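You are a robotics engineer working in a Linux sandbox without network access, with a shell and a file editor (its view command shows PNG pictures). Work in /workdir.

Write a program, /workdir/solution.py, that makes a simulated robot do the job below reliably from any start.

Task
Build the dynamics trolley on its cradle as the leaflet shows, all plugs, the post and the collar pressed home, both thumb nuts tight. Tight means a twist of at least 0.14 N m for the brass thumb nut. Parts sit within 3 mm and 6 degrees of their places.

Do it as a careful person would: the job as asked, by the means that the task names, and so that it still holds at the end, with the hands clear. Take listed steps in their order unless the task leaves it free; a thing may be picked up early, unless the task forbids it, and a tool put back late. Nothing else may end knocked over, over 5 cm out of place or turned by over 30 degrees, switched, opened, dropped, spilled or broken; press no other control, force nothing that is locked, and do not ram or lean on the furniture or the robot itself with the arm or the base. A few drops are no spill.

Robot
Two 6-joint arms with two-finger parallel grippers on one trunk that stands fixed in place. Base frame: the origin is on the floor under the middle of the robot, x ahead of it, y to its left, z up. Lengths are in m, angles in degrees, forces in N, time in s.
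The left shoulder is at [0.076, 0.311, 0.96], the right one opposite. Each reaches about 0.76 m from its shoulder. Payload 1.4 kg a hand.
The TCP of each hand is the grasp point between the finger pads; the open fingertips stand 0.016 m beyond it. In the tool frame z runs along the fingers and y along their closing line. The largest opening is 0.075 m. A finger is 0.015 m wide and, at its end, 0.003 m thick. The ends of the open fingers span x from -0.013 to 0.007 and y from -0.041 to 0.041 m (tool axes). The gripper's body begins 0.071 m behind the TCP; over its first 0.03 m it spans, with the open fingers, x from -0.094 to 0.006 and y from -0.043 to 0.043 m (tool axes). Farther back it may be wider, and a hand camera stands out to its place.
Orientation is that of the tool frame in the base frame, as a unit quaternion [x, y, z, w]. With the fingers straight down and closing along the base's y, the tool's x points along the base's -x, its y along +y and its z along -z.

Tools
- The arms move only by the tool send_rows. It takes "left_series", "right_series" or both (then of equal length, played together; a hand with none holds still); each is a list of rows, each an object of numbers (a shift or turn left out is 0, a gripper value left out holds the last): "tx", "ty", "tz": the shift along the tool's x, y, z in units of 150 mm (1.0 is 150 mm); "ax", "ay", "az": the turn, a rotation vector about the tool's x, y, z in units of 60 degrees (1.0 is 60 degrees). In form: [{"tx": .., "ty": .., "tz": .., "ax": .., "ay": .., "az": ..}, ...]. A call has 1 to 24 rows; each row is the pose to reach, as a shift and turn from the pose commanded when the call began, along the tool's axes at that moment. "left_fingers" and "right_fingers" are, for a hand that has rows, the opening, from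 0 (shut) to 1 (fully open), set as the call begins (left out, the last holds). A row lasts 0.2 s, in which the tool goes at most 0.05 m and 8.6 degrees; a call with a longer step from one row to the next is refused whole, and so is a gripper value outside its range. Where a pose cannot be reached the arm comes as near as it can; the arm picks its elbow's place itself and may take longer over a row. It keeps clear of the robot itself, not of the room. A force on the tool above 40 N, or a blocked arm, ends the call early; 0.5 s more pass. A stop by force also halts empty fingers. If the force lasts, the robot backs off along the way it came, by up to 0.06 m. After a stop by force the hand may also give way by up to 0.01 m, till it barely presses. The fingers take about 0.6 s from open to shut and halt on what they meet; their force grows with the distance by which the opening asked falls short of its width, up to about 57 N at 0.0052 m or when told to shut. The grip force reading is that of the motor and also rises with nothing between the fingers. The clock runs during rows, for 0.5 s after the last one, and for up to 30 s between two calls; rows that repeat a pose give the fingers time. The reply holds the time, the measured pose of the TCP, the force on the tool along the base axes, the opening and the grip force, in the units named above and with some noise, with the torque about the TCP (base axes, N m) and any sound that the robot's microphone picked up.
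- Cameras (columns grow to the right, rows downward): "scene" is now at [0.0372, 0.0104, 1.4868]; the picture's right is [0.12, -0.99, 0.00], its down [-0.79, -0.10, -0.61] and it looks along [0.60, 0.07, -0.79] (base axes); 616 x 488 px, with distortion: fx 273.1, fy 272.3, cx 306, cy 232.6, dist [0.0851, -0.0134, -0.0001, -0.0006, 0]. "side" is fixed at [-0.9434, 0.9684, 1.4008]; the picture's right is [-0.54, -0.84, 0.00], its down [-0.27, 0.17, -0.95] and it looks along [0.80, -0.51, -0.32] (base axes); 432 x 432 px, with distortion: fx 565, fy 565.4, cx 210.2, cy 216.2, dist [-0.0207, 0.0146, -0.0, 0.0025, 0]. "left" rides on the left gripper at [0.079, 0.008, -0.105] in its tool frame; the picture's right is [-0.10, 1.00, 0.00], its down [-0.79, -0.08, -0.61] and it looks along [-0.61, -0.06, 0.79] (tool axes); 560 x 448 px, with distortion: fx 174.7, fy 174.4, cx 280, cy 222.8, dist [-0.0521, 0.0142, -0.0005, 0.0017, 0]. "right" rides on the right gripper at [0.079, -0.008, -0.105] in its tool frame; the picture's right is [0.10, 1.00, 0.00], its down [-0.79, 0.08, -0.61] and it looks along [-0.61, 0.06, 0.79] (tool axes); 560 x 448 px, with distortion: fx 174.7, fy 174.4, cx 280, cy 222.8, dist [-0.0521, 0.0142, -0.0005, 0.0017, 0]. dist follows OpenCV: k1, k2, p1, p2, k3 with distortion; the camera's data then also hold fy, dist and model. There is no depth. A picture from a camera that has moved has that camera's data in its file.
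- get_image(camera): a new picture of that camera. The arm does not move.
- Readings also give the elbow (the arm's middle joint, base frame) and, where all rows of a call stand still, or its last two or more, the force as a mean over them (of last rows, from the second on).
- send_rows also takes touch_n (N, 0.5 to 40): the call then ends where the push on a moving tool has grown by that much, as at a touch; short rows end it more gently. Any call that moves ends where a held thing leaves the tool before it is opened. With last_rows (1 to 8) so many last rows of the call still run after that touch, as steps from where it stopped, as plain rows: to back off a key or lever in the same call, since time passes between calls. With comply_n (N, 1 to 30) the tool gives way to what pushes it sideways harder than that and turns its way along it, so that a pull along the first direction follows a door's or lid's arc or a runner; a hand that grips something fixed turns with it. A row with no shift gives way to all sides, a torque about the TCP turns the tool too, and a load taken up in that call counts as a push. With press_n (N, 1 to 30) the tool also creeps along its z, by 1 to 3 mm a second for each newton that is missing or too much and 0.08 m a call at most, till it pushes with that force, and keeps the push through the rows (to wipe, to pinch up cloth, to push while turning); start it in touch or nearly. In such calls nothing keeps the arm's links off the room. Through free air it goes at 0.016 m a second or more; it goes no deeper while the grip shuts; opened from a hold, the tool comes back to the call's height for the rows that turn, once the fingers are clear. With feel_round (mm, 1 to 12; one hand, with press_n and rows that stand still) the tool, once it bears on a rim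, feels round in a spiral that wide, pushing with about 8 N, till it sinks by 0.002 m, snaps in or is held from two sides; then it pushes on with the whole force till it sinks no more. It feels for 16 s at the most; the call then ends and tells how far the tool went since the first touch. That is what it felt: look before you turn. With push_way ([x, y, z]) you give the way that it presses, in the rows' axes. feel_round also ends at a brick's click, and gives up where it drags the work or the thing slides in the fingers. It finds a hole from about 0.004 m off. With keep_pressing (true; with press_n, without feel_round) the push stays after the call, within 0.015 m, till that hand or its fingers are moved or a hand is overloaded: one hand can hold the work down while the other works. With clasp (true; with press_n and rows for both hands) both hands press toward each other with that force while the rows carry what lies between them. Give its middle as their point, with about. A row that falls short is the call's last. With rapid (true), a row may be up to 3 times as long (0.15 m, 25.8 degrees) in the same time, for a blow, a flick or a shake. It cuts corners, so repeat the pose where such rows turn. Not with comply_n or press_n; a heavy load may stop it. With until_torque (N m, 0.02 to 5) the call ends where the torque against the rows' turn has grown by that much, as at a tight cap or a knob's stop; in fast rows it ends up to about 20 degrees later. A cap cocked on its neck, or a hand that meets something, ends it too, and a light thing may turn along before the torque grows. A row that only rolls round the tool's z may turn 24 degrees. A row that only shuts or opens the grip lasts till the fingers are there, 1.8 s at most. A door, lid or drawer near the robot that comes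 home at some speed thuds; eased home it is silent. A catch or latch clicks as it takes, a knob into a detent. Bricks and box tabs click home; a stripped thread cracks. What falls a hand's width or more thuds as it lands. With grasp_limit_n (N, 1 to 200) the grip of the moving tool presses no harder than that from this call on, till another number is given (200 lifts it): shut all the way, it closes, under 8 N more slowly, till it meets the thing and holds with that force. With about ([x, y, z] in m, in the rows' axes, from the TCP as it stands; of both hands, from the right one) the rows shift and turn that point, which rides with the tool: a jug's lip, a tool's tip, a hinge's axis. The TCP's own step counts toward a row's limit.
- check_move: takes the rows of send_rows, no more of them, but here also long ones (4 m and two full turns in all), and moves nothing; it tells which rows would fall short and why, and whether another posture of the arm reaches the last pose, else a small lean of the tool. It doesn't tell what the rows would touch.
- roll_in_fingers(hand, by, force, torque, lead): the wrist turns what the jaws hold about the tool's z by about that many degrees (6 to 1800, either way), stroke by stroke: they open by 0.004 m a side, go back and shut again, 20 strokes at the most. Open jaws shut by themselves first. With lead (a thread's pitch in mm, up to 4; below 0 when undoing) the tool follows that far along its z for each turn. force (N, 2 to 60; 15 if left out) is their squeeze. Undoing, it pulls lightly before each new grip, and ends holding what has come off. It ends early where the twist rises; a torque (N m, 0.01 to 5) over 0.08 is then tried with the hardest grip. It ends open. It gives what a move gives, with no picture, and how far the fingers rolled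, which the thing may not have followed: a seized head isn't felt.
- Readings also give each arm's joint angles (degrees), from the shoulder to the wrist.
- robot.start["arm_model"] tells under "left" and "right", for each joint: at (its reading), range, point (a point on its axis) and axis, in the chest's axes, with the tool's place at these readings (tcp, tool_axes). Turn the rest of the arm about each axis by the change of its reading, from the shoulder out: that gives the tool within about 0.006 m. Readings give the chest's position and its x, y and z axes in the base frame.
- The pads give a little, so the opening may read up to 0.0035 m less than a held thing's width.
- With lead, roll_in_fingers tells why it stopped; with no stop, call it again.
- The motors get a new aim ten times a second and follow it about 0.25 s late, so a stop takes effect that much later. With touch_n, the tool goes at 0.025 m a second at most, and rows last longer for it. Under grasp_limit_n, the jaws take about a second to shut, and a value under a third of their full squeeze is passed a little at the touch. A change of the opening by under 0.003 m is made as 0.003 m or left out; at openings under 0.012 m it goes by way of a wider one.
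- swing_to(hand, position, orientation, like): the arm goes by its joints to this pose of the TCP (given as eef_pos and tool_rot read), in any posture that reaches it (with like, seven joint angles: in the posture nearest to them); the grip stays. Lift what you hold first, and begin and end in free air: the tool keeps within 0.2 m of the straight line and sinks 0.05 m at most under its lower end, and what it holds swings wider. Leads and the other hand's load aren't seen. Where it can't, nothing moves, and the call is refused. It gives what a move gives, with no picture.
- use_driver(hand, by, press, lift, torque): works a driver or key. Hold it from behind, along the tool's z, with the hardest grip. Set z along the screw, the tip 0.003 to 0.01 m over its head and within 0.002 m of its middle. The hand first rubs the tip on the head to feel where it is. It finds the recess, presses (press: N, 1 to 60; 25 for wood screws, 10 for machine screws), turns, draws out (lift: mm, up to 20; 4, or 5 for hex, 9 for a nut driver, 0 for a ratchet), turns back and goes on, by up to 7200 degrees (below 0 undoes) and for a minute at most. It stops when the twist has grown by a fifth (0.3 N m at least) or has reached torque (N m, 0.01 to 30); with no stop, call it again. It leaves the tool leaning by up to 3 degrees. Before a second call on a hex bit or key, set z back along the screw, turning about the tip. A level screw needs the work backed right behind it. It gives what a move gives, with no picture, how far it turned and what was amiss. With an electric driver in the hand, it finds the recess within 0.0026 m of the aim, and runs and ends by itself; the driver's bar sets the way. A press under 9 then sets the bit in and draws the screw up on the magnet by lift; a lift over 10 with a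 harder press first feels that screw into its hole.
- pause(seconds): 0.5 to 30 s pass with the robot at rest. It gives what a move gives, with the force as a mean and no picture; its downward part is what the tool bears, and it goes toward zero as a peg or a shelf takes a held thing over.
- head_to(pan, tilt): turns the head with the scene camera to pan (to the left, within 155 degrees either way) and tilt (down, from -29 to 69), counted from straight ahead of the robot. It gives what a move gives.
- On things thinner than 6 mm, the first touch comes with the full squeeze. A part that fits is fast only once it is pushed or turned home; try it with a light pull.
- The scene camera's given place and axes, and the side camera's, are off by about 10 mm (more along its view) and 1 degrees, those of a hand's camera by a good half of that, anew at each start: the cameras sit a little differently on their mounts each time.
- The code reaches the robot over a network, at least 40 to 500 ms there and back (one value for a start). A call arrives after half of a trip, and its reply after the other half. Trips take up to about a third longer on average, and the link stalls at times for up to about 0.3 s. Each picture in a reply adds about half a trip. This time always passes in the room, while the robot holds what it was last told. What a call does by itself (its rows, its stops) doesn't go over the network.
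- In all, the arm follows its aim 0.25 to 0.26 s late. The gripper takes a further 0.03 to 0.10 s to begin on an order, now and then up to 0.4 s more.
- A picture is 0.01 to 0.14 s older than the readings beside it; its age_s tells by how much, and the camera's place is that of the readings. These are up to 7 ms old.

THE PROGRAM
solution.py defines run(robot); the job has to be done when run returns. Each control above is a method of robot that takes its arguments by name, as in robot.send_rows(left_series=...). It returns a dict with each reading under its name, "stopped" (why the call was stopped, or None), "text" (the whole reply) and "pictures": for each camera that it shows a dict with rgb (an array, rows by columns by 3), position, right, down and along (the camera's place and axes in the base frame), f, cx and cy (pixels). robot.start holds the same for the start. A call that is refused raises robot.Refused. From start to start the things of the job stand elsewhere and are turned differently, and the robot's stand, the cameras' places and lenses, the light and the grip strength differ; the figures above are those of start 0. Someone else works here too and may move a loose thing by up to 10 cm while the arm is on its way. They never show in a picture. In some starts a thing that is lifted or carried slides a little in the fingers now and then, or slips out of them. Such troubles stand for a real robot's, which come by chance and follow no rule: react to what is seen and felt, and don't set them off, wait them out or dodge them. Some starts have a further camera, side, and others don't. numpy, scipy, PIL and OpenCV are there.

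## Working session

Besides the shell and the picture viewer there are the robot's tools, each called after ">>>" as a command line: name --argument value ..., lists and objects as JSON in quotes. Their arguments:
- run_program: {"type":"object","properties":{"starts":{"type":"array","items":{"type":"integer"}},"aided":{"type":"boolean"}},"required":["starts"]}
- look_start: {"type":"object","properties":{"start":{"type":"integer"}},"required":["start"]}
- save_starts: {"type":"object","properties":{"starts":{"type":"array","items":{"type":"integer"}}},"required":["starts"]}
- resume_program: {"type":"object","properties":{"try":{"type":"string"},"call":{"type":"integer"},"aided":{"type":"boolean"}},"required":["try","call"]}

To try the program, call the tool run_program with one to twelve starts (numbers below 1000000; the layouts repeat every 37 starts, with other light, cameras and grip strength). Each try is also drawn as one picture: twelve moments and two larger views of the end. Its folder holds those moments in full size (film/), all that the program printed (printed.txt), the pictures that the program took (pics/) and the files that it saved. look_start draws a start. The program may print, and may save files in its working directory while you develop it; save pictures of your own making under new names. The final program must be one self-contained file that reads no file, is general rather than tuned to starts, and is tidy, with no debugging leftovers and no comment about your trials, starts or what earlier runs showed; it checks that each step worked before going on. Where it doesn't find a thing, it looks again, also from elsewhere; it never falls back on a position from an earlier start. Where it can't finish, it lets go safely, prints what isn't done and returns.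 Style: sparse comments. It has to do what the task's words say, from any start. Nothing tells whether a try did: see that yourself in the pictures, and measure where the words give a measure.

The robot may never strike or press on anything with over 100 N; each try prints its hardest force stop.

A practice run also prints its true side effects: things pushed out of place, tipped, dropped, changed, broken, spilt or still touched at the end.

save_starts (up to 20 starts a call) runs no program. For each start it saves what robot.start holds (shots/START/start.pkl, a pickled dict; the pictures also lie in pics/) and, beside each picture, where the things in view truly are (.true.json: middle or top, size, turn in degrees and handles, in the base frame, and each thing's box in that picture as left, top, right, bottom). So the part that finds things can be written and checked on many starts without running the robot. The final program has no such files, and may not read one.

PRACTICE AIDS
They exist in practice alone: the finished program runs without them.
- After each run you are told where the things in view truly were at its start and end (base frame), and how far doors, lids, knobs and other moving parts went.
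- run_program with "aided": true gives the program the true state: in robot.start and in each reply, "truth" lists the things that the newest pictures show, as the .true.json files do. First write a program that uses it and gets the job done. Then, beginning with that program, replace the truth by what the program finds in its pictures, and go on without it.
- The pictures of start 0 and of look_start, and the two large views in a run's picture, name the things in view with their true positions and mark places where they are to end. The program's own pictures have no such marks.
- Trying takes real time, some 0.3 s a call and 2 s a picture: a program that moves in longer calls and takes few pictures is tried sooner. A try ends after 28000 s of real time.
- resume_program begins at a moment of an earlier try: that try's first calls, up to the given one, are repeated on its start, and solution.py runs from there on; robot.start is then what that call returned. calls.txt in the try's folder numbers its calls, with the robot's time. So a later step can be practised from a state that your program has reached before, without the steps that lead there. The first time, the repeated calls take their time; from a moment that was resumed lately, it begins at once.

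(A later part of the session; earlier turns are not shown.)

```bash
cd /workdir; cat > tmp/loc.py <<'E'
import pickle,numpy as np,cv2
d=pickle.load(open('shots/0/start.pkl','rb'))
p=d['pictures']['scene']
K=np.array([[p['f'],0,p['cx']],[0,p['fy'],p['cy']],[0,0,1]])
R=np.array([p['right'],p['down'],p['along']]).T
def hit(u,v,z):
    x=cv2.undistortPoints(np.array([[[u,v]]],float),K,p['dist'])[0,0]
    r=R@np.array([x[0],x[1],1]); return p['position']+r*(z-p['position'][2])/r[2]
for n,(u,v,z) in dict(ll=(650,447,.745),lr=(1093,423,.745),c1=(637,668,.75),c2=(1010,703,.75),c3=(1016,580,.75),c4=(665,550,.75),ch=(826,597,.78),red=(1360,765,.783),deck=(414,530,.786)).items():
    print(n,hit(90+u/4,90+v/4,z).round(3))
E
python3 tmp/loc.py
cat > solution.py <<'E'
import numpy as np, pickle, os, sys
from scipy.spatial.transform import Rotation as Rot
DOWN=Rot.from_quat([0,1,0,0])
def run(robot):
    print(os.getcwd(), os.listdir('.'), os.path.exists('/workdir/tmp'))
    print([m for m in dir(robot) if not m.startswith('_')])
    log=[]
    def view(hand,pos,yaw=0,pitch=0):
        R=Rot.from_euler('z',yaw,degrees=True)*Rot.from_euler('y',-pitch,degrees=True)*DOWN
        try:
            r=robot.swing_to(hand=hand,position=list(map(float,pos)),orientation=R.as_quat().tolist())
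        except robot.Refused as e:
            print('refused',pos,yaw,pitch,e); return
        print(pos,R.as_quat().round(3),'->',r['time_s'],r[hand+'_eef_pos'],r[hand+'_tool_rot'],r[hand+'_joint angles'],r['stopped'])
        r=robot.get_image(camera=hand)
        log.append(r)
        return r
    r=view('left',[0.5,0.15,0.92],0,30)
    print(r['text'],r.keys())
    view('left',[0.60,0.12,0.92],0,60)
    view('left',[0.65,0.20,0.88],0,60)
    view('left',[0.65,0.02,0.88],0,60)
    view('left',[0.67,0.20,0.94],0,60)
    view('left',[0.67,0.02,0.94],0,60)
    view('left',[0.55,0.10,0.86],0,0)
    view('left',[0.55,0.16,0.82],0,0)
    view('left',[0.55,0.04,0.82],0,0)
    view('left',[0.5,0.10,0.82],0,0)
    view('left',[0.5,0.40,0.86],0,0)
    view('left',[0.58,0.45,0.83],0,0)
    view('left',[0.42,0.48,0.85],0,0)
    view('left',[0.42,0.30,0.80],0,0)
    view('right',[0.5,-0.21,0.87],0,0)
    view('right',[0.56,-0.21,0.85],0,0)
    view('right',[0.42,-0.21,0.84],0,0)
    r=robot.send_rows(right_series=[dict(tz=-0.1)]); print(r['text'],r['pictures'].keys())
    pickle.dump(log,open('log.pkl','wb'))
E
```

```text
ll [0.723 0.296 0.745]
lr [ 0.805 -0.114  0.745]
c1 [0.48  0.246 0.75 ]
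c2 [ 0.484 -0.049  0.75 ]
c3 [ 0.605 -0.049  0.75 ]
c4 [0.6   0.253 0.75 ]
ch [0.546 0.104 0.78 ]
red [ 0.445 -0.291  0.783]
deck [0.568 0.448 0.786]
```

```bash
cd /workdir; cat > solution.py <<'E'
import numpy as np, pickle, os, sys
from scipy.spatial.transform import Rotation as Rot
DOWN=Rot.from_quat([0,1,0,0])
def run(robot):
    print(os.getcwd(), os.listdir('.'), os.path.exists('/workdir/tmp'))
    print([m for m in dir(robot) if not m.startswith('_')])
    log=[]
    cmd={h:(np.array(robot.start[h+'_eef_pos']),Rot.from_quat(robot.start[h+'_tool_rot'])) for h in ('left','right')}
    def view(hand,pos,yaw=0,pitch=0):
        R=Rot.from_euler('z',yaw,degrees=True)*Rot.from_euler('y',-pitch,degrees=True)*DOWN
        p0,R0=cmd[hand]
        d=R0.inv().apply(np.array(pos)-p0); w=(R0.inv()*R).as_rotvec(degrees=True)
        n=int(max(np.linalg.norm(d)/0.03,np.linalg.norm(w)/6))+1
        rows=[dict(zip(('tx','ty','tz','ax','ay','az'),map(float,np.r_[d/0.15,w/60]*min(1,(i+1)/n)))) for i in range(n+2)]
        r=robot.send_rows(**{hand+'_series':rows})
        cmd[hand]=(np.array(pos),R)
        print(pos,R.as_quat().round(3),'->',r['time_s'],r[hand+'_eef_pos'],r[hand+'_tool_rot'],r[hand+'_joint angles'],r['stopped'],r[hand+'_ft_force'],list(r['pictures']))
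        if len(log)<1: print(r['text'])
        r=robot.get_image(camera=hand)
        log.append(r)
        return r
    r=view('left',[0.5,0.15,0.92],0,30)
    print(r['text'],r.keys())
    view('left',[0.60,0.12,0.92],0,60)
    view('left',[0.66,0.20,0.88],0,60)
    view('left',[0.68,0.02,0.88],0,60)
    view('left',[0.70,0.20,0.98],0,60)
    view('left',[0.72,0.02,0.98],0,60)
    view('left',[0.55,0.10,0.86],0,0)
    view('left',[0.55,0.16,0.83],0,0)
    view('left',[0.55,0.04,0.83],0,0)
    view('left',[0.5,0.10,0.83],0,0)
    view('left',[0.5,0.40,0.86],0,0)
    view('left',[0.58,0.45,0.83],0,0)
    view('left',[0.42,0.48,0.85],0,0)
    view('left',[0.42,0.30,0.82],0,0)
    view('right',[0.5,-0.21,0.87],0,0)
    view('right',[0.56,-0.21,0.86],0,0)
    view('right',[0.42,-0.21,0.84],0,0)
    pickle.dump(log,open('log.pkl','wb'))
E
```

```text
(no output)
```

>>> run_program --starts '[0]' --aided true

```text
start 0: the program ran to its end; ended at 45 s after 34 calls; force stops 0; side effects: none; picture: runs/005_start0/film.png
truly, at the start (base frame, m): wheel set middle [0.4, 0.535, 0.785], turned -93.0 degrees; wheel set middle [0.396, 0.457, 0.785], turned -93.0 degrees; ballast block middle [0.509, 0.514, 0.772], turned -93.0 degrees; trolley deck middle [0.571, 0.451, 0.779], turned -93.0 degrees; brass mass middle [0.447, -0.135, 0.776], turned 177.0 degrees; brass mass middle [0.444, -0.215, 0.776], turned 177.0 degrees; red mass middle [0.44, -0.295, 0.777], turned 177.0 degrees; timing card middle [0.578, -0.221, 0.789], turned -93.0 degrees; axle keeper middle [0.313, 0.451, 0.749], turned 100.0 degrees; brass thumb nut middle [0.372, -0.127, 0.769], turned 177.0 degrees; axle keeper middle [0.379, 0.3, 0.749], turned 6.0 degrees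; brass thumb nut middle [0.369, -0.192, 0.769], turned 177.0 degrees; mass post middle [0.365, -0.297, 0.778], turned 177.0 degrees; grip collar middle [0.367, -0.247, 0.769], turned 177.0 degrees; card clip middle [0.517, -0.133, 0.773], turned -93.0 degrees; red buffer middle [0.51, -0.293, 0.766], turned -93.0 degrees
truly, at the end (base frame, m): wheel set middle [0.4, 0.535, 0.785], turned -93.0 degrees; wheel set middle [0.396, 0.457, 0.785], turned -93.0 degrees; ballast block middle [0.509, 0.514, 0.772], turned -93.0 degrees; trolley deck middle [0.587, 0.416, 0.779], turned -90.0 degrees; brass mass middle [0.447, -0.135, 0.776], turned 177.0 degrees; brass mass middle [0.444, -0.215, 0.776], turned 177.0 degrees; red mass middle [0.44, -0.295, 0.777], turned 177.0 degrees; timing card middle [0.578, -0.221, 0.789], turned -93.0 degrees; axle keeper middle [0.313, 0.451, 0.749], turned 100.0 degrees; brass thumb nut middle [0.372, -0.127, 0.769], turned 177.0 degrees; axle keeper middle [0.379, 0.3, 0.749], turned 6.0 degrees; brass thumb nut middle [0.369, -0.192, 0.769], turned 177.0 degrees; mass post middle [0.365, -0.297, 0.778], turned 177.0 degrees; grip collar middle [0.367, -0.247, 0.769], turned 177.0 degrees; card clip middle [0.517, -0.133, 0.773], turned -93.0 degrees; red buffer middle [0.51, -0.293, 0.766], turned -93.0 degrees
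ne [0.9, -0.1, 1.7] []
[0.66, 0.2, 0.88] [0.    0.866 0.    0.5  ] -> 8.8 [0.6529, 0.2033, 0.8821] [-0.005, 0.87, 0.002, 0.493] [11.6, 41.4, 0.0, 89.2, -9.1, 100.4, 6.5] None [-4.7, 0.7, 1.4] []
[0.68, 0.02, 0.88] [0.    0.866 0.    0.5  ] -> 11.8 [0.6802, 0.0162, 0.8926] [0.004, 0.861, -0.01, 0.508] [29.4, 63.4, 0.0, 46.5, 12.1, 114.3, 15.3] None [-7.4, 4.3, 0.8] []
[0.7, 0.2, 0.98] [0.    0.866 0.    0.5  ] -> 14.8 [0.7019, 0.2042, 0.9644] [-0.006, 0.869, 0.002, 0.495] [10.6, 47.6, 0.0, 59.0, 14.6, 99.6, 6.0] None [3.0, -0.3, -0.7] []
[0.72, 0.02, 0.98] [0.    0.866 0.    0.5  ] -> 17.2 [0.7127, 0.092, 1.0034] [0.002, 0.853, -0.013, 0.521] [21.2, 65.9, 0.0, 17.9, 34.8, 107.4, 10.6] None [-0.3, 0.1, 0.9] []
[0.55, 0.1, 0.86] [0. 1. 0. 0.] -> 18.9 [0.6795, 0.111, 0.9588] [0.0, 0.907, 0.002, 0.42] [20.0, 65.9, 0.0, 18.9, 47.3, 105.3, 13.2] None [-0.2, -0.6, -0.3] []
[0.55, 0.16, 0.83] [0. 1. 0. 0.] -> 21.1 [0.6951, 0.1758, 0.9198] [-0.007, 0.919, 0.006, 0.394] [13.1, 64.7, 0.0, 28.8, 41.0, 100.3, 9.5] None [7.2, -1.7, 0.4] []
[0.55, 0.04, 0.83] [0. 1. 0. 0.] -> 22.7 [0.7002, 0.145, 0.95] [0.003, 0.904, -0.009, 0.427] [15.7, 67.9, 0.0, 17.9, 44.6, 101.0, 10.2] None [-2.7, 0.4, 0.0] []
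[0.5, 0.1, 0.83] [0. 1. 0. 0.] -> 24.9 [0.6564, 0.2088, 0.8736] [-0.003, 0.923, 0.005, 0.385] [10.3, 49.2, 0.0, 67.9, 18.1, 97.9, 7.5] None [2.6, -1.2, -1.6] []
[0.5, 0.4, 0.86] [0. 1. 0. 0.] -> 28.6 [0.6387, 0.5109, 0.924] [-0.006, 0.909, 0.006, 0.417] [-23.4, 48.9, 0.0, 58.8, 25.2, 73.2, -15.4] None [-6.9, -2.7, -1.0] []
[0.58, 0.45, 0.83] [0. 1. 0. 0.] -> 30.2 [0.6782, 0.5303, 0.9562] [0.002, 0.897, 0.014, 0.442] [-23.7, 68.0, 0.0, 17.2, 44.5, 72.7, -15.9] None [-2.9, -1.7, 1.0] []
[0.42, 0.48, 0.85] [0. 1. 0. 0.] -> 33.1 [0.543, 0.5556, 0.8068] [-0.01, 0.92, -0.01, 0.392] [-33.3, 45.7, 0.0, 90.2, 3.3, 66.2, -23.1] None [3.5, 2.1, -1.3] []
[0.42, 0.3, 0.82] [0. 1. 0. 0.] -> 36.0 [0.57, 0.3804, 0.7967] [0.002, 0.917, 0.0, 0.399] [-10.9, 39.3, 0.0, 107.3, -13.0, 81.9, -7.7] None [3.1, 0.9, -1.2] []
[0.5, -0.21, 0.87] [0. 1. 0. 0.] -> 40.0 [0.4996, -0.2115, 0.8743] [-0.004, 1.0, 0.004, 0.008] [10.3, 54.7, 0.0, 48.5, 75.9, 89.8, 9.9] None [-6.8, -2.0, -1.6] []
[0.56, -0.21, 0.86] [0. 1. 0. 0.] -> 41.7 [0.5274, -0.2086, 0.8701] [-0.002, 1.0, 0.004, 0.016] [10.1, 68.4, 0.0, 22.9, 86.9, 89.8, 9.9] None [-5.6, -1.0, -0.1] []
[0.42, -0.21, 0.84] [0. 1. 0. 0.] -> 44.3 [0.3821, -0.2126, 0.84] [-0.002, 1.0, 0.0, -0.011] [13.3, 30.5, 0.0, 98.7, 52.1, 89.7, 13.1] None [4.0, 0.2, -0.8] []
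```

```bash
cd /workdir; ls runs/005_start0 runs/005_start0/pics; head -c 2500 runs/005_start0/printed.txt; head -5 runs/005_start0/calls.txt | cut -c1-300
```

```text
runs/005_start0:
calls.txt
film
film.png
log.pkl
pics
printed.txt
solution.py

runs/005_start0/pics:
000_left.json
000_left.png
000_right.json
000_right.png
000_scene.json
000_scene.png
000_side.json
000_side.png
002_left.json
002_left.png
005_left.json
005_left.png
007_left.json
007_left.png
010_left.json
010_left.png
012_left.json
012_left.png
015_left.json
015_left.png
017_left.json
017_left.png
019_left.json
019_left.png
022_left.json
022_left.png
024_left.json
024_left.png
027_left.json
027_left.png
029_left.json
029_left.png
031_left.json
031_left.png
034_left.json
034_left.png
036_right.json
036_right.png
039_right.json
039_right.png
041_right.json
041_right.png
/workdir/runs/005_start0 ['.link', 'solution.py', 'printed.txt', 'pics'] True
['Refused', 'start']
[0.5, 0.15, 0.92] [0.    0.966 0.    0.259] -> 3.9 [0.4902, 0.1519, 0.9186] [0.005, 0.969, -0.001, 0.248] [20.8, 25.7, 0.0, 88.8, 38.4, 99.5, 17.9] None [-4.4, 1.4, -0.9] []
time_s: 3.9
left_eef_pos: [0.4902, 0.1519, 0.9186]
left_tool_rot: [0.005, 0.969, -0.001, 0.248]
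left_ft_force: [-4.4, 1.4, -0.9]
left_mean force: [-4.05, 1.39, -0.7]
left_ft_torque: [-0.02, 0.04, -0.06]
left_opening: 0.0749
left_grasp_force: 0.0
left_joint angles: [20.8, 25.7, 0.0, 88.8, 38.4, 99.5, 17.9]
left_elbow: [0.1859, 0.2519, 1.198]
right_eef_pos: [0.266, -0.457, 0.9874]
right_tool_rot: [0.005, 1.0, -0.005, -0.004]
right_ft_force: [-0.5, 0.4, -0.4]
right_mean force: [0.18, 0.11, 0.01]
right_ft_torque: [0.01, -0.01, -0.02]
right_opening: 0.0749
right_grasp_force: 0.1
right_joint angles: [-31.8, 5.1, 0.0, 97.7, 77.3, 90.7, -31.2]
right_elbow: [0.0969, -0.3232, 1.223]
left joints allow a turn about the tool's z of: [140.0, -100.0]
chest position: [0.0, 0.0, 0.96]
chest axes: [[1.0, 0.0, 0.0], [0.0, 1.0, 0.0], [0.0, 0.0, 1.0]]
head pan, tilt: [7.1, 52.5]
taken dict_keys(['stopped', 'text', 'taken', 'truth', 'pictures'])
[0.6, 0.12, 0.92] [0.    0.866 0.    0.5  ] -> 6.5 [0.5998, 0.1207, 0.9321] [-0.004, 0.865, -0.008, 0.502] [23.0, 31.0, 0.0, 94.7, -4.2, 109.2, 12.7] None [0.9, -0.1, 1.7] []
[0.66, 0.2, 0.88] [0.    0.866 0.    0.5  ] -> 8.8 [0.6529, 0.2033, 0.8821] [-0.005, 0.87, 0.002, 0.493] [11.6, 41.4, 0.0, 89.2, -9.1, 100.4, 6.5] None [-4.7, 0.7, 1.4] []
[0.68, 0.02, 0.88] [0.    0.866 0.    0.5  ] -> 11.8 [0.6802, 0.0162, 0.8926] [0.004, 0.861, -0.01, 0.508] [29.4, 63.4, 0.0, 46.5, 12.1, 114.3, 15.3] None [-7.4, 4.3, 0.8] []
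[0.7, 0.2, 0.98] [0.    0.866 0.    0.5  ] -> 14.8 [0.7019, 0.2042, 0.9644] [-0.006, 0.869, 0.002, 0.495] [10.6, 47.6, 0.0, 59.0, 14.6, 99.6, 6.0] None [3.0, -0.3, -0.7] []
[0.72, 0.02, 0.98] [0.    0.866 0.    0.5  ] -> 17.2 [0.7127, 0.092, 1.0034] [0.002, 0.853, -0.013, 0.521] [21.2, 65.9, 0.0, 17.9, 34.8, 107.4, 10.6] None [-0.3, 0.1, 0.9] []
[0.55, 0.1, 0.86] [0. 1. 0. 0.] -> 18.9 [0.6795, 0.111, 0.9588] [0.0, 0.907, 0.002, 0.42] [20.0, 65.9, 0.0, 18.9, 47.3, 105.3, 13.2] None [-0.2, -0.6, -0.3] []
[0.55, 0.16, 0.83] [0. 1. 0. 0.] -> 21.1 [0.6951, 0.1758, 0.9198] [-0.007, 0.919, 0.006, 0.394] [13.1, 64.7, 0.0, 28.8, 41.0, 100.3, 9.5] None [7.2, -1.7, 0.4] []
[0.55, 0.04, 0.83] [0. 1. 0. 0.] -> 22.7 [0.7002, 0.145, 0.95] [0.003, 0.904, -0.009, 0.427] [151 3.9 s send_rows
2 4.2 s get_image
3 6.5 s send_rows
4 6.7 s get_image
5 8.8 s send_rows
```

View /workdir/runs/005_start0/film.png

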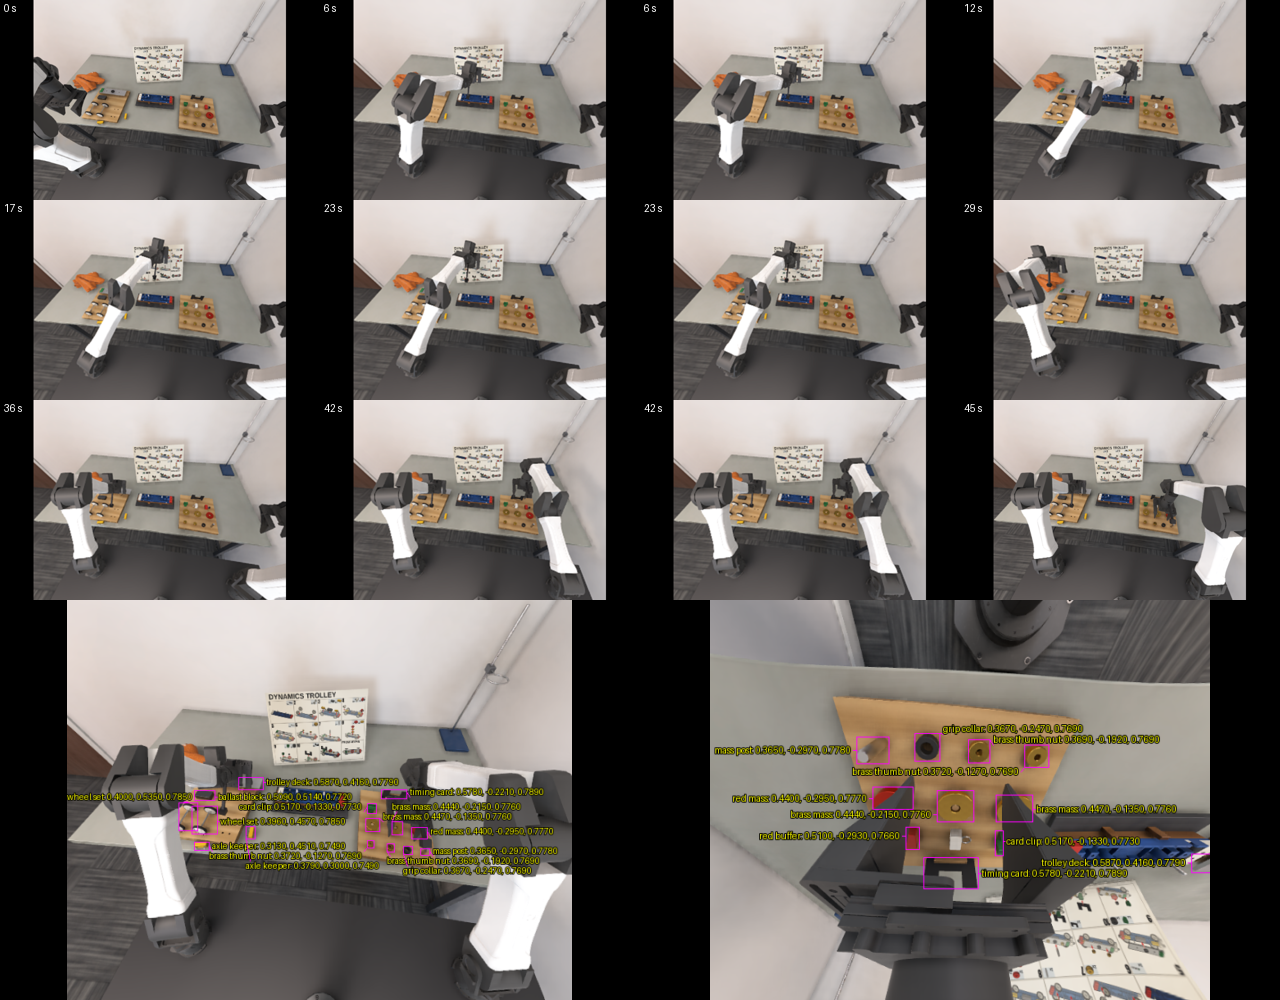

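```bash
cd /workdir; python3 -c "
import cv2, numpy as np
P='runs/005_start0/pics/'
ims=[cv2.rotate(cv2.imread(P+f'{i:03d}_left.png'),cv2.ROTATE_180) for i in (2,5,7,10,12,15,17,19,22)]
cv2.imwrite('tmp/b.png',np.vstack([np.hstack(ims[i*3:i*3+3]) for i in range(3)]))
"
```

```text
(no output)
```

View /workdir/tmp/b.png

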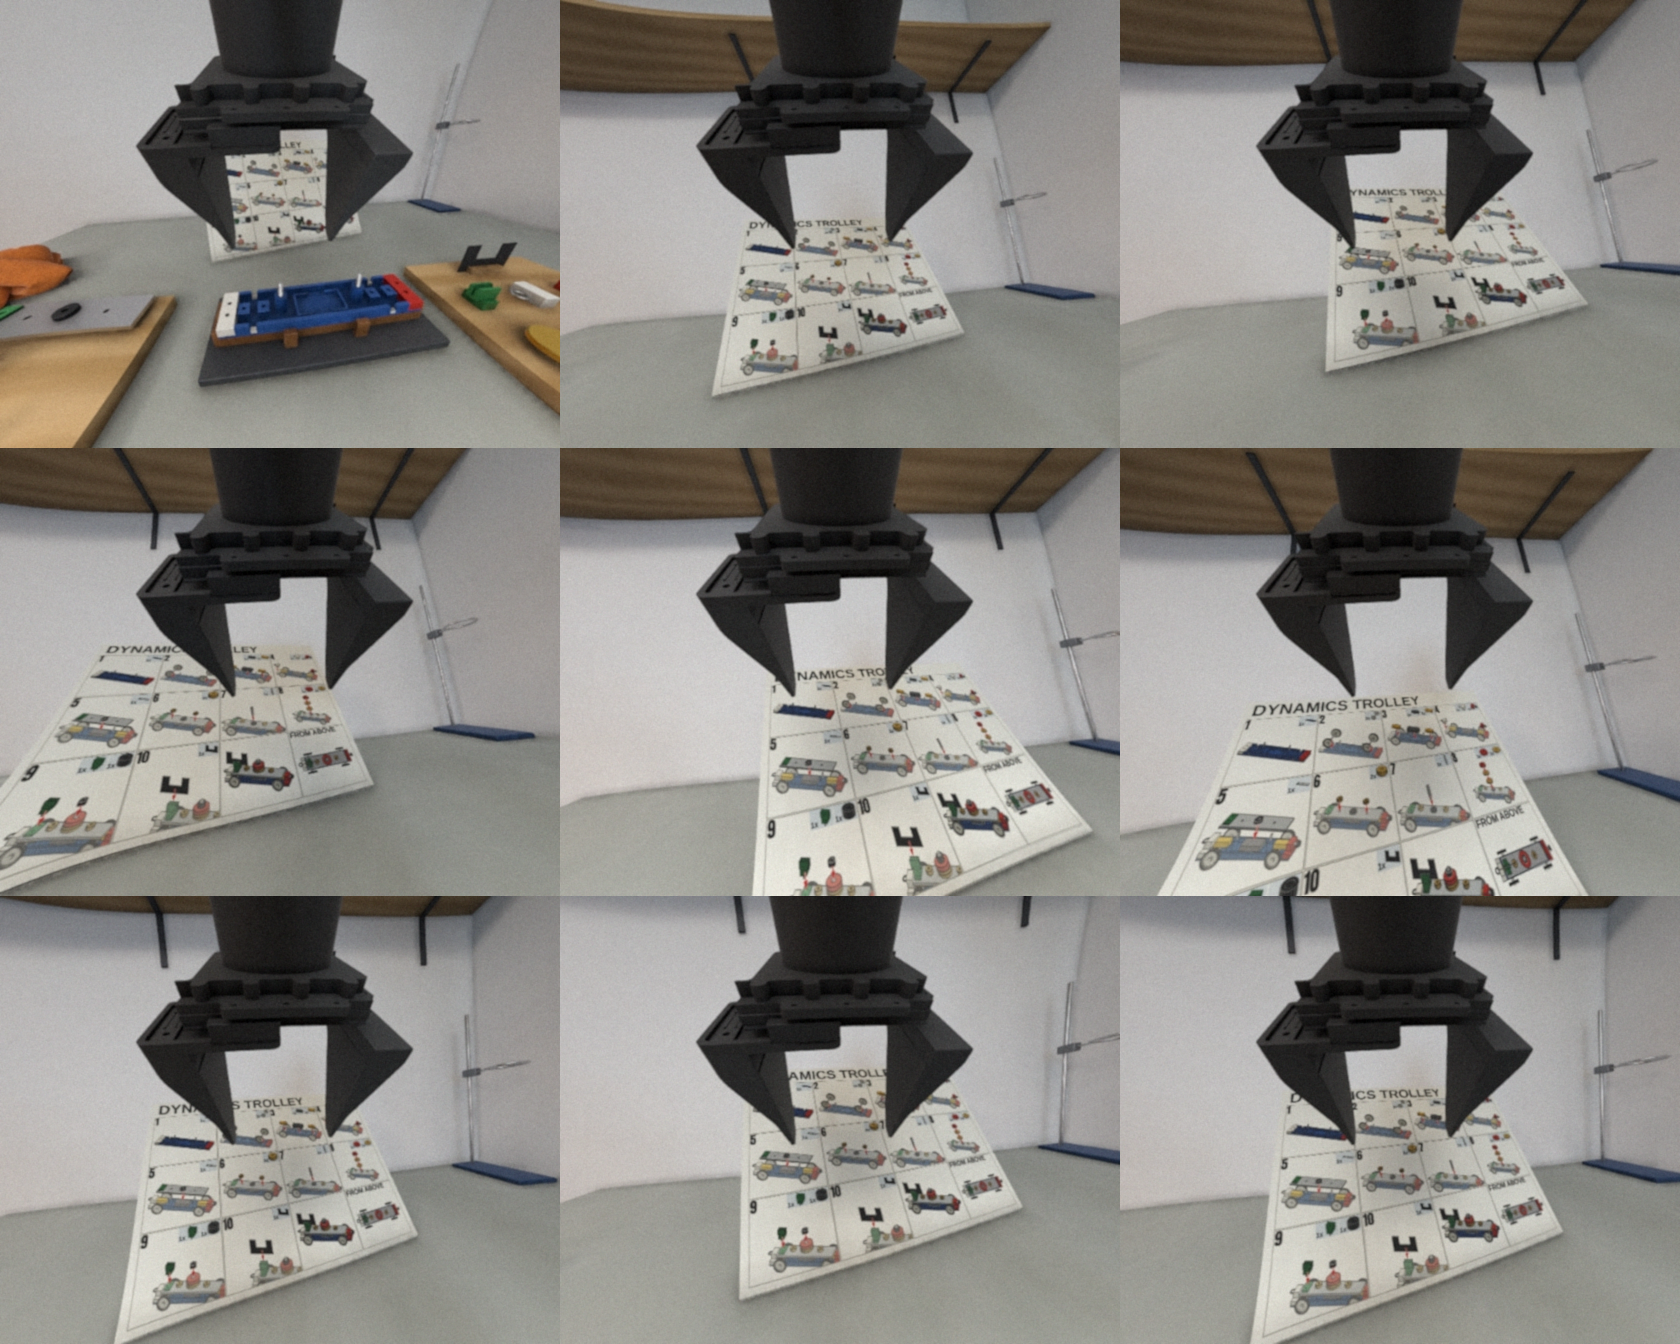

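```bash
cd /workdir; cat > tmp/k.py <<'E'
import pickle,numpy as np,cv2
from scipy.spatial.transform import Rotation as Rot
class Kin:
    def __init__(s,m,chest=np.array([0,0,.96])):
        s.idx=[i for i in range(7) if np.linalg.norm(m['axis'][i])>.5]
        s.at=np.radians(np.array(m['at'])[s.idx]); s.lim=np.radians(np.array(m['range'])[s.idx])
        s.pt=np.array(m['point'])[s.idx]+chest; s.ax=np.array(m['axis'])[s.idx]; s.ax/=np.linalg.norm(s.ax,axis=1)[:,None]
        s.tcp=np.array(m['tcp'])+chest; s.R=Rot.from_matrix(np.array(m['tool_axes']).T).as_matrix()
    def fk(s,q):
        R=np.eye(3);t=np.zeros(3);P=[];A=[]
        for i in range(6):
            P.append(R@s.pt[i]+t);A.append(R@s.ax[i])
            Q=cv2.Rodrigues(s.ax[i]*(q[i]-s.at[i]))[0]
            t=t+R@(s.pt[i]-Q@s.pt[i]);R=R@Q
        p=R@s.tcp+t;P=np.array(P);A=np.array(A)
        return p,R@s.R,np.vstack([np.cross(A,p-P).T,A.T])
    def ik(s,p,R,q):
        q=q.copy()
        for i in range(60):
            p0,R0,J=s.fk(q);e=np.r_[p-p0,cv2.Rodrigues(R@R0.T)[0].ravel()*.2];J[3:]*=.2
            if np.linalg.norm(e)<1e-5:break
            dq=np.linalg.solve(J.T@J+1e-5*np.eye(6),J.T@e);dq*=min(1,.4/np.abs(dq).max())
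            q=np.clip(q+dq,s.lim[:,0],s.lim[:,1])
        return q,np.linalg.norm(e)
if __name__=='__main__':
    d=pickle.load(open('shots/0/start.pkl','rb'))
    k=Kin(d['arm_model']['left'])
    print(k.fk(np.radians([20.8, 25.7, 88.8, 38.4, 99.5, 17.9]))[0],'0.4902, 0.1519, 0.9186')
    print(k.fk(np.radians([21.2, 65.9, 17.9, 34.8, 107.4, 10.6]))[0],'0.7127, 0.092, 1.0034')
    DOWN=Rot.from_quat([0,1,0,0])
    for pitch in (0,5,10,15,20,25,30,40):
        R=(Rot.from_euler('y',-pitch,degrees=True)*DOWN).as_matrix()
        out=[]
        for z in (.75,.78,.80,.83,.86,.9):
            q=k.at
            for x in np.arange(.3,.9,.005):
                q2,e=k.ik(np.array([x,.3,z]),R,q)
                if e>1e-3 or q2[2]<np.radians(17):break
                q=q2
            out.append('%.3f(%d,%d)'%(x-.005-.06,np.degrees(q[2]),np.degrees(q[3])))
        print(pitch,out)
    for s in range(37):
        d=pickle.load(open(f'shots/{s}/start.pkl','rb'))
        o=[]
        for c in ('left','right','scene'):
            g=cv2.cvtColor(d['pictures'][c]['rgb'],cv2.COLOR_RGB2GRAY).astype(np.float32)
            a=np.hypot(cv2.Sobel(g,-1,1,0),cv2.Sobel(g,-1,0,1));b=cv2.GaussianBlur(g,(0,0),1.5);b=np.hypot(cv2.Sobel(b,-1,1,0),cv2.Sobel(b,-1,0,1))
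            o.append('%.2f/%.1f/%d'%(np.percentile(a,99.7)/np.percentile(b,99.7),np.median(np.abs(cv2.Laplacian(g,-1))),d['pictures'][c]['f']))
        print(s,o,d['left_eef_pos'],d['right_eef_pos'])
E
python3 tmp/k.py
```

```text
[0.48991725 0.15188689 0.91795658] 0.4902, 0.1519, 0.9186
[0.71270907 0.09199887 1.00342122] 0.7127, 0.092, 1.0034
0 ['0.490(21,75)', '0.485(27,76)', '0.485(20,81)', '0.480(17,86)', '0.470(25,86)', '0.450(35,86)']
5 ['0.510(24,69)', '0.505(28,70)', '0.505(22,75)', '0.500(19,80)', '0.490(26,81)', '0.475(28,84)']
10 ['0.530(27,63)', '0.530(19,70)', '0.525(25,69)', '0.520(23,74)', '0.510(27,75)', '0.500(19,84)']
15 ['0.550(29,56)', '0.550(23,63)', '0.545(28,63)', '0.540(26,67)', '0.535(19,74)', '0.520(24,76)']
20 ['0.575(21,55)', '0.570(27,56)', '0.570(19,62)', '0.560(29,60)', '0.555(24,66)', '0.540(28,69)']
25 ['0.595(24,48)', '0.590(29,49)', '0.590(24,54)', '0.585(23,58)', '0.575(28,59)', '0.565(23,66)']
30 ['0.615(25,42)', '0.615(20,48)', '0.610(27,47)', '0.605(26,50)', '0.600(22,56)', '0.585(28,58)']
40 ['0.655(23,31)', '0.655(20,36)', '0.650(28,34)', '0.650(18,43)', '0.640(28,41)', '0.630(27,46)']
0 ['1.62/5.0/174', '2.00/3.0/174', '2.26/3.0/273'] [0.2575, 0.4675, 0.9895] [0.2659, -0.4569, 0.9874]
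1 ['1.95/2.0/174', '1.84/2.0/174', '1.81/5.0/276'] [0.2723, 0.0081, 0.9945] [0.1963, -0.5242, 0.9892]
2 ['1.72/3.0/174', '1.60/5.0/174', '2.05/3.0/283'] [0.2738, 0.447, 0.9892] [0.2454, -0.4706, 1.0306]
3 ['2.02/4.0/174', '1.82/3.0/174', '2.11/4.0/245'] [0.2648, 0.4586, 0.9879] [0.2603, -0.4672, 0.9881]
4 ['2.08/3.0/174', '2.00/3.0/174', '2.10/3.0/231'] [0.2722, 0.0113, 0.994] [0.2557, -0.2978, 0.9906]
5 ['2.16/3.0/174', '2.18/3.0/174', '1.88/3.0/262'] [0.3065, 0.38, 0.9889] [0.1876, -0.524, 0.9908]
6 ['1.97/4.0/174', '2.04/2.0/174', '2.32/6.0/320'] [0.2807, 0.4409, 1.0124] [0.2391, -0.4754, 1.0316]
7 ['2.10/2.0/174', '2.38/2.0/174', '1.90/5.0/319'] [0.2572, 0.087, 0.9924] [0.3329, -0.2117, 0.9912]
8 ['1.76/3.0/174', '1.86/2.0/174', '2.12/2.0/237'] [0.2621, 0.0787, 0.9924] [0.2419, -0.4868, 0.989]
9 ['1.85/4.0/174', '1.80/3.0/174', '2.05/3.0/301'] [0.2917, 0.4211, 0.9897] [0.2265, -0.5006, 0.9891]
10 ['2.11/3.0/174', '1.77/3.0/174', '1.85/4.0/255'] [0.3117, 0.1251, 0.9911] [0.248, -0.4824, 1.0098]
11 ['1.58/3.0/174', '2.14/3.0/174', '2.12/3.0/230'] [0.309, 0.1192, 0.9917] [0.2504, -0.4797, 0.9882]
12 ['1.84/3.0/174', '2.04/5.0/174', '1.87/2.0/294'] [0.264, 0.0594, 0.9933] [0.245, -0.4853, 0.9881]
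13 ['1.87/2.0/174', '1.87/2.0/174', '2.04/2.0/229'] [0.2711, 0.004, 0.9938] [0.3074, -0.3184, 0.9913]
14 ['1.67/4.0/174', '1.93/2.0/174', '1.82/2.0/247'] [0.2571, 0.0864, 1.0275] [0.2452, -0.481, 0.9891]
15 ['1.65/2.0/174', '1.82/3.0/174', '2.10/2.0/233'] [0.2725, 0.012, 0.994] [0.2109, -0.5152, 0.9899]
16 ['1.87/4.0/174', '1.94/3.0/174', '2.43/2.0/288'] [0.2859, 0.4275, 0.9879] [0.2342, -0.4932, 0.9915]
17 ['1.84/4.0/174', '1.84/2.0/174', '2.34/3.0/295'] [0.3076, 0.1236, 0.9919] [0.264, -0.4645, 0.9882]
18 ['1.83/2.0/174', '1.50/2.0/174', '1.84/2.0/230'] [0.2703, 0.0372, 0.9932] [0.2048, -0.5185, 0.9884]
19 ['2.09/6.0/174', '1.88/2.0/174', '1.78/3.0/270'] [0.268, 0.0534, 0.9927] [0.3219, -0.2281, 0.9911]
20 ['2.09/3.0/174', '2.15/3.0/174', '1.78/3.0/294'] [0.3095, 0.1234, 0.992] [0.3286, -0.217, 0.9917]
21 ['1.81/2.0/174', '1.73/3.0/174', '1.72/4.0/264'] [0.2705, 0.0321, 0.9941] [0.2078, -0.5091, 0.9893]
22 ['1.64/3.0/174', '1.90/4.0/174', '1.95/4.0/242'] [0.3131, 0.1129, 0.9917] [0.2951, -0.1517, 0.9914]
23 ['1.98/3.0/174', '1.55/2.0/174', '1.80/3.0/250'] [0.309, 0.1269, 0.9914] [0.2962, -0.1489, 1.0172]
24 ['1.72/2.0/174', '1.82/3.0/174', '2.09/5.0/232'] [0.2719, -0.0048, 0.9938] [0.19, -0.5197, 0.9892]
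25 ['1.77/5.0/174', '1.82/2.0/174', '1.92/4.0/232'] [0.2626, 0.0666, 0.9921] [0.2398, -0.4808, 1.0315]
26 ['1.95/4.0/174', '1.90/5.0/174', '2.00/3.0/243'] [0.2688, 0.0542, 0.9926] [0.3276, -0.2196, 0.9916]
27 ['2.05/3.0/174', '1.48/2.0/174', '2.00/3.0/279'] [0.2722, 0.0219, 0.993] [0.2834, -0.3065, 0.9909]
28 ['1.75/3.0/174', '1.84/2.0/174', '2.04/4.0/250'] [0.2713, 0.0199, 0.9934] [0.1964, -0.5183, 0.9903]
29 ['2.17/3.0/174', '1.76/3.0/174', '1.98/3.0/306'] [0.2986, 0.3984, 0.9893] [0.2092, -0.517, 0.9893]
30 ['2.21/5.0/174', '2.31/3.0/174', '2.17/5.0/237'] [0.2654, 0.4644, 0.9896] [0.2622, -0.4641, 0.988]
31 ['2.06/2.0/174', '1.80/4.0/174', '1.92/3.0/234'] [0.3043, 0.1334, 0.9916] [0.2646, -0.4634, 0.9888]
32 ['1.67/5.0/174', '1.79/4.0/174', '1.95/6.0/277'] [0.3007, 0.3923, 0.991] [0.3048, -0.2523, 1.0253]
33 ['1.74/2.0/174', '1.58/3.0/174', '1.80/5.0/270'] [0.2979, 0.3997, 0.9902] [0.3291, -0.2724, 0.991]
34 ['1.63/4.0/174', '1.76/2.0/174', '1.87/3.0/302'] [0.3103, 0.1186, 0.9917] [0.299, -0.1444, 0.9915]
35 ['1.98/3.0/174', '1.85/4.0/174', '1.97/6.0/243'] [0.2852, 0.4245, 0.9901] [0.2339, -0.497, 0.9885]
36 ['2.16/5.0/174', '1.85/5.0/174', '2.19/5.0/317'] [0.2715, 0.0258, 0.9941] [0.307, -0.2485, 0.9908]
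```

```bash
cd /workdir; cat > tmp/loc.py <<'E'
import pickle,numpy as np,cv2,json
for s in range(37):
    d=pickle.load(open(f'shots/{s}/start.pkl','rb'))
    p=d['pictures']['scene']
    K=np.array([[p['f'],0,p['cx']],[0,p['fy'],p['cy']],[0,0,1]])
    R=np.array([p['right'],p['down'],p['along']]).T
    def hit(uv,z):
        x=cv2.undistortPoints(np.array(uv,float).reshape(-1,1,2),K,p['dist'])[:,0]
        r=np.c_[x,np.ones(len(x))]@R.T; return p['position']+r*((z-p['position'][2])/r[:,2])[:,None]
    im=p['rgb'].astype(float)
    m=(im[...,2]>1.6*im[...,0]+8)&(im[...,2]>1.2*im[...,1])
    v,u=np.nonzero(m);P=hit(np.c_[u,v],.78);P=P[(abs(P[:,1])<.3)&(P[:,0]<.72)]
    if len(P)<30: print(s);continue
    r=cv2.minAreaRect((P[:,:2]*1000).astype(np.float32))
    print(s,np.round(r[0]),np.round(r[1]),round(r[2]),'right end y',round(P[:,1].min(),3))
for x in json.load(open('shots/7/pics/000_scene.true.json'))['things']: print(x['name'],x['centre'],x['yaw'])
E
python3 tmp/loc.py; python3 -c "
import cv2
cv2.imwrite('tmp/a.png',cv2.resize(cv2.imread('shots/7/pics/000_scene.png'),None,fx=1.5,fy=1.5))"
```

```text
0 [545. 105.] [ 67. 214.] 0 right end y -0.002
1 [447. -41.] [216.  65.] 89 right end y -0.149
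2 [608.  52.] [224.  69.] 90 right end y -0.059
3 [499. 103.] [ 70. 220.] 1 right end y -0.007
4 [444. -61.] [ 68. 198.] 1 right end y -0.159
5 [537. -90.] [214.  65.] 90 right end y -0.197
6 [564.  43.] [ 69. 220.] 0 right end y -0.067
7 [442.  22.] [ 65. 113.] 2 right end y -0.035
8 [510. -10.] [105.  66.] 90 right end y -0.062
9 [589.  12.] [ 62. 212.] 0 right end y -0.094
10 [484.  63.] [ 65. 213.] 1 right end y -0.044
11 [595.  26.] [ 65. 139.] 0 right end y -0.043
12 [494. -15.] [81. 63.] 88 right end y -0.054
13 [ 491. -139.] [ 66. 110.] 1 right end y -0.194
14 [579.  30.] [ 63. 137.] 0 right end y -0.039
15 [ 578. -102.] [125.  68.] 88 right end y -0.164
16 [603.  -3.] [220.  66.] 90 right end y -0.113
17 [525.  63.] [141.  61.] 89 right end y -0.007
18 [475. -85.] [110.  61.] 89 right end y -0.14
19 [485. -22.] [ 66. 132.] 1 right end y -0.088
20 [530.  29.] [ 64. 173.] 1 right end y -0.058
21 [620. -72.] [153.  62.] 88 right end y -0.149
22 [446.  45.] [ 64. 217.] 1 right end y -0.064
23 [428.  98.] [ 66. 215.] 1 right end y -0.01
24 [433. -42.] [213.  60.] 89 right end y -0.148
25 [430.   4.] [60. 85.] 4 right end y -0.041
26 [442.  -8.] [210.  62.] 90 right end y -0.112
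27 [442. -43.] [ 63. 202.] 1 right end y -0.144
28 [ 484. -121.] [89. 64.] 84 right end y -0.165
29 [548. -52.] [216.  66.] 90 right end y -0.16
30 [580. 135.] [218.  66.] 89 right end y 0.027
31 [540.  65.] [152.  62.] 89 right end y -0.011
32 [546. -63.] [ 66. 215.] 0 right end y -0.171
33 [579. -54.] [213.  58.] 89 right end y -0.16
34 [525.  53.] [122.  61.] 90 right end y -0.008
35 [581.  -9.] [ 64. 209.] 0 right end y -0.114
36 [474. -97.] [46. 63.] 87 right end y -0.119
wheel set [0.323, 0.441, 0.785] -90.0
wheel set [0.323, 0.363, 0.785] -90.0
ballast block [0.433, 0.425, 0.772] -90.0
trolley deck [0.498, 0.365, 0.779] -90.0
brass mass [0.359, -0.187, 0.776] 177.0
brass mass [0.355, -0.267, 0.776] 177.0
red mass [0.351, -0.347, 0.777] 177.0
timing card [0.49, -0.274, 0.789] -93.0
axle keeper [0.249, 0.23, 0.749] 123.0
brass thumb nut [0.284, -0.179, 0.769] 177.0
axle keeper [0.345, 0.223, 0.749] -169.0
brass thumb nut [0.281, -0.244, 0.769] 177.0
mass post [0.276, -0.348, 0.778] 177.0
grip collar [0.278, -0.298, 0.769] 177.0
card clip [0.429, -0.186, 0.773] -93.0
red buffer [0.421, -0.345, 0.766] -93.0
```

```bash
mkdir -p /workdir/dev; cd /workdir; cat > dev/ex.py <<'E'
import numpy as np, pickle, cv2, sys
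from scipy.spatial.transform import Rotation as Rot
sys.path.insert(0,'/workdir/tmp')
from k import Kin
DOWN=Rot.from_quat([0,1,0,0])
def ori(yaw=0,pitch=0,roll=0):
    return Rot.from_euler('z',yaw,degrees=True)*Rot.from_euler('y',-pitch,degrees=True)*DOWN*Rot.from_euler('z',roll,degrees=True)
class Ex:
    def __init__(s,robot):
        s.r=robot; s.log=[]; s.last=robot.start
        s.cmd={h:(np.array(robot.start[h+'_eef_pos']),Rot.from_quat(robot.start[h+'_tool_rot'])) for h in ('left','right')}
        m=pickle.load(open('/workdir/shots/0/start.pkl','rb'))['arm_model']
        s.k={h:Kin(m[h]) for h in s.cmd}
    def q(s,h): return np.radians(np.delete(s.last[h+'_joint angles'],2))
    def ok(s,h,pos,R):
        q,e=s.k[h].ik(np.array(pos),R.as_matrix(),s.q(h)); return e<1e-3 and q[2]>np.radians(20)
    def go(s,hand,pos,R,step=.03,hold=2,**kw):
        if not s.ok(hand,pos,R): print('UNREACH',hand,pos); return None
        while True:
            p0,R0=s.cmd[hand]
            d=R0.inv().apply(np.array(pos)-p0); w=(R0.inv()*R).as_rotvec(degrees=True)
            n=int(max(np.linalg.norm(d)/step,np.linalg.norm(w)/6))+1
            m=min(n+hold,24); f=min(1,m/n)
            rows=[dict(zip(('tx','ty','tz','ax','ay','az'),map(float,np.r_[d/0.15,w/60]*min(1,(i+1)/n)))) for i in range(m)]
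            r=s.r.send_rows(**{hand+'_series':rows},**kw); s.last=r
            s.cmd[hand]=(p0+R0.apply(d*f),R0*Rot.from_rotvec(w*f,degrees=True))
            if f==1 or r['stopped']: break
        if r['stopped']: print('STOP',r['stopped'])
        return r
    def pic(s,hand,tag=''):
        r=s.r.get_image(camera=hand)
        s.log.append(dict(tag=tag,hand=hand,pic=r['pictures'][hand],truth=r.get('truth'),read=s.last,cmd=s.cmd.get(hand)))
        print(len(s.log)-1,tag,hand,s.last.get(hand+'_eef_pos'))
        return r
    def view(s,hand,pos,yaw=0,pitch=0,roll=0,tag='',**kw):
        if s.go(hand,pos,ori(yaw,pitch,roll),**kw): s.pic(hand,tag)
    def save(s): pickle.dump(s.log,open('log.pkl','wb'))
E
cat > tmp/loc2.py <<'E'
import pickle,numpy as np,cv2,json
d=pickle.load(open(f'shots/7/start.pkl','rb'))
cv2.imwrite('tmp/a.png',cv2.resize(d['pictures']['scene']['rgb'][...,::-1],None,fx=1.5,fy=1.5))
p=d['pictures']['scene']
K=np.array([[p['f'],0,p['cx']],[0,p['fy'],p['cy']],[0,0,1]])
R=np.array([p['right'],p['down'],p['along']]).T
def hit(uv,z):
    x=cv2.undistortPoints(np.array(uv,float).reshape(-1,1,2),K,p['dist'])[:,0]
    r=np.c_[x,np.ones(len(x))]@R.T; return p['position']+r*((z-p['position'][2])/r[:,2])[:,None]
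print(hit([[1020-616,1113-976]],.745))
E
python3 tmp/loc2.py
cat > solution.py <<'E'
import sys; sys.path.insert(0,'/workdir/dev')
from ex import *
def run(robot):
    e=Ex(robot); L,R='left','right'
    e.go(R,[.25,-.4,.98],ori())
    # cradle (0.442,0.045)
    c=np.array([.442,.045])
    e.view(L,[.40,.045,.90],0,0,tag='cr')
    for y in (.115,.045,-.025):
        e.view(L,[.44,y,.835],0,10,tag='cr')
    for y in (-.025,.045,.115):
        e.view(L,[.49,y,.835],0,35,tag='cr')
    for y in (.115,.045,-.025):
        e.view(L,[.46,y,.835],0,60,tag='cr')
    e.view(L,[.44,.06,.85],-60,30,tag='cr')
    e.view(L,[.44,.10,.84],-90,45,tag='cr')
    e.view(L,[.44,.0,.84],-90,35,tag='cr')
    e.go(L,[.42,.15,.9],ori(0,20))
    # left board
    e.view(L,[.38,.36,.92],0,0,tag='lb')
    e.view(L,[.49,.41,.83],0,10,tag='deck')
    e.view(L,[.49,.32,.83],0,10,tag='deck')
    e.view(L,[.52,.42,.84],0,50,tag='deck')
    e.view(L,[.52,.32,.85],-40,50,tag='deck')
    e.view(L,[.42,.42,.86],0,35,tag='wheel')
    e.view(L,[.33,.40,.85],0,0,tag='wheel')
    e.view(L,[.33,.34,.86],60,30,tag='wheel')
    e.view(L,[.34,.23,.82],0,0,tag='keep')
    e.view(L,[.34,.23,.80],60,20,tag='keep')
    e.view(L,[.26,.22,.80],0,0,tag='keep')
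    e.view(L,[.35,.21,.82],-40,40,tag='keep')
    e.go(L,[.4,.3,.95],ori(0,20))
    # leaflet
    for p in ([.58,.15,.88],[.60,.03,.88],[.62,.03,.97],[.60,.15,.97]):
        e.view(L,p,0,60,tag='leaf')
    e.go(L,[.35,.35,.97],ori(0,10))
    e.view(R,[.36,-.26,.92],0,0,tag='rb')
    for y in (-.19,-.265,-.345):
        e.view(R,[.29,y,.84],0,0,tag='rb')
    for y in (-.345,-.265,-.19):
        e.view(R,[.41,y,.835],0,5,tag='rb')
    for y in (-.19,-.265,-.345):
        e.view(R,[.43,y,.84],0,45,tag='rb')
    e.view(R,[.50,-.27,.86],0,50,tag='rb')
    e.view(R,[.49,-.27,.86],0,5,tag='rb')
    e.view(R,[.45,-.25,.86],-70,35,tag='rb')
    e.view(R,[.43,-.17,.86],70,35,tag='rb')
    e.view(R,[.43,-.27,.86],70,35,tag='rb')
    e.view(R,[.43,-.0,.86],80,40,tag='cr')
    e.view(R,[.30,-.25,.86],70,35,tag='rb')
    e.go(R,[.45,-.15,.92],ori(0,40))
    for p in ([.60,-.12,.88],[.62,-.12,.97]):
        e.view(R,p,0,60,tag='leaf')
    e.save()
E
```

```text
[[ 0.74977571 -0.18639077  0.745     ]]
```

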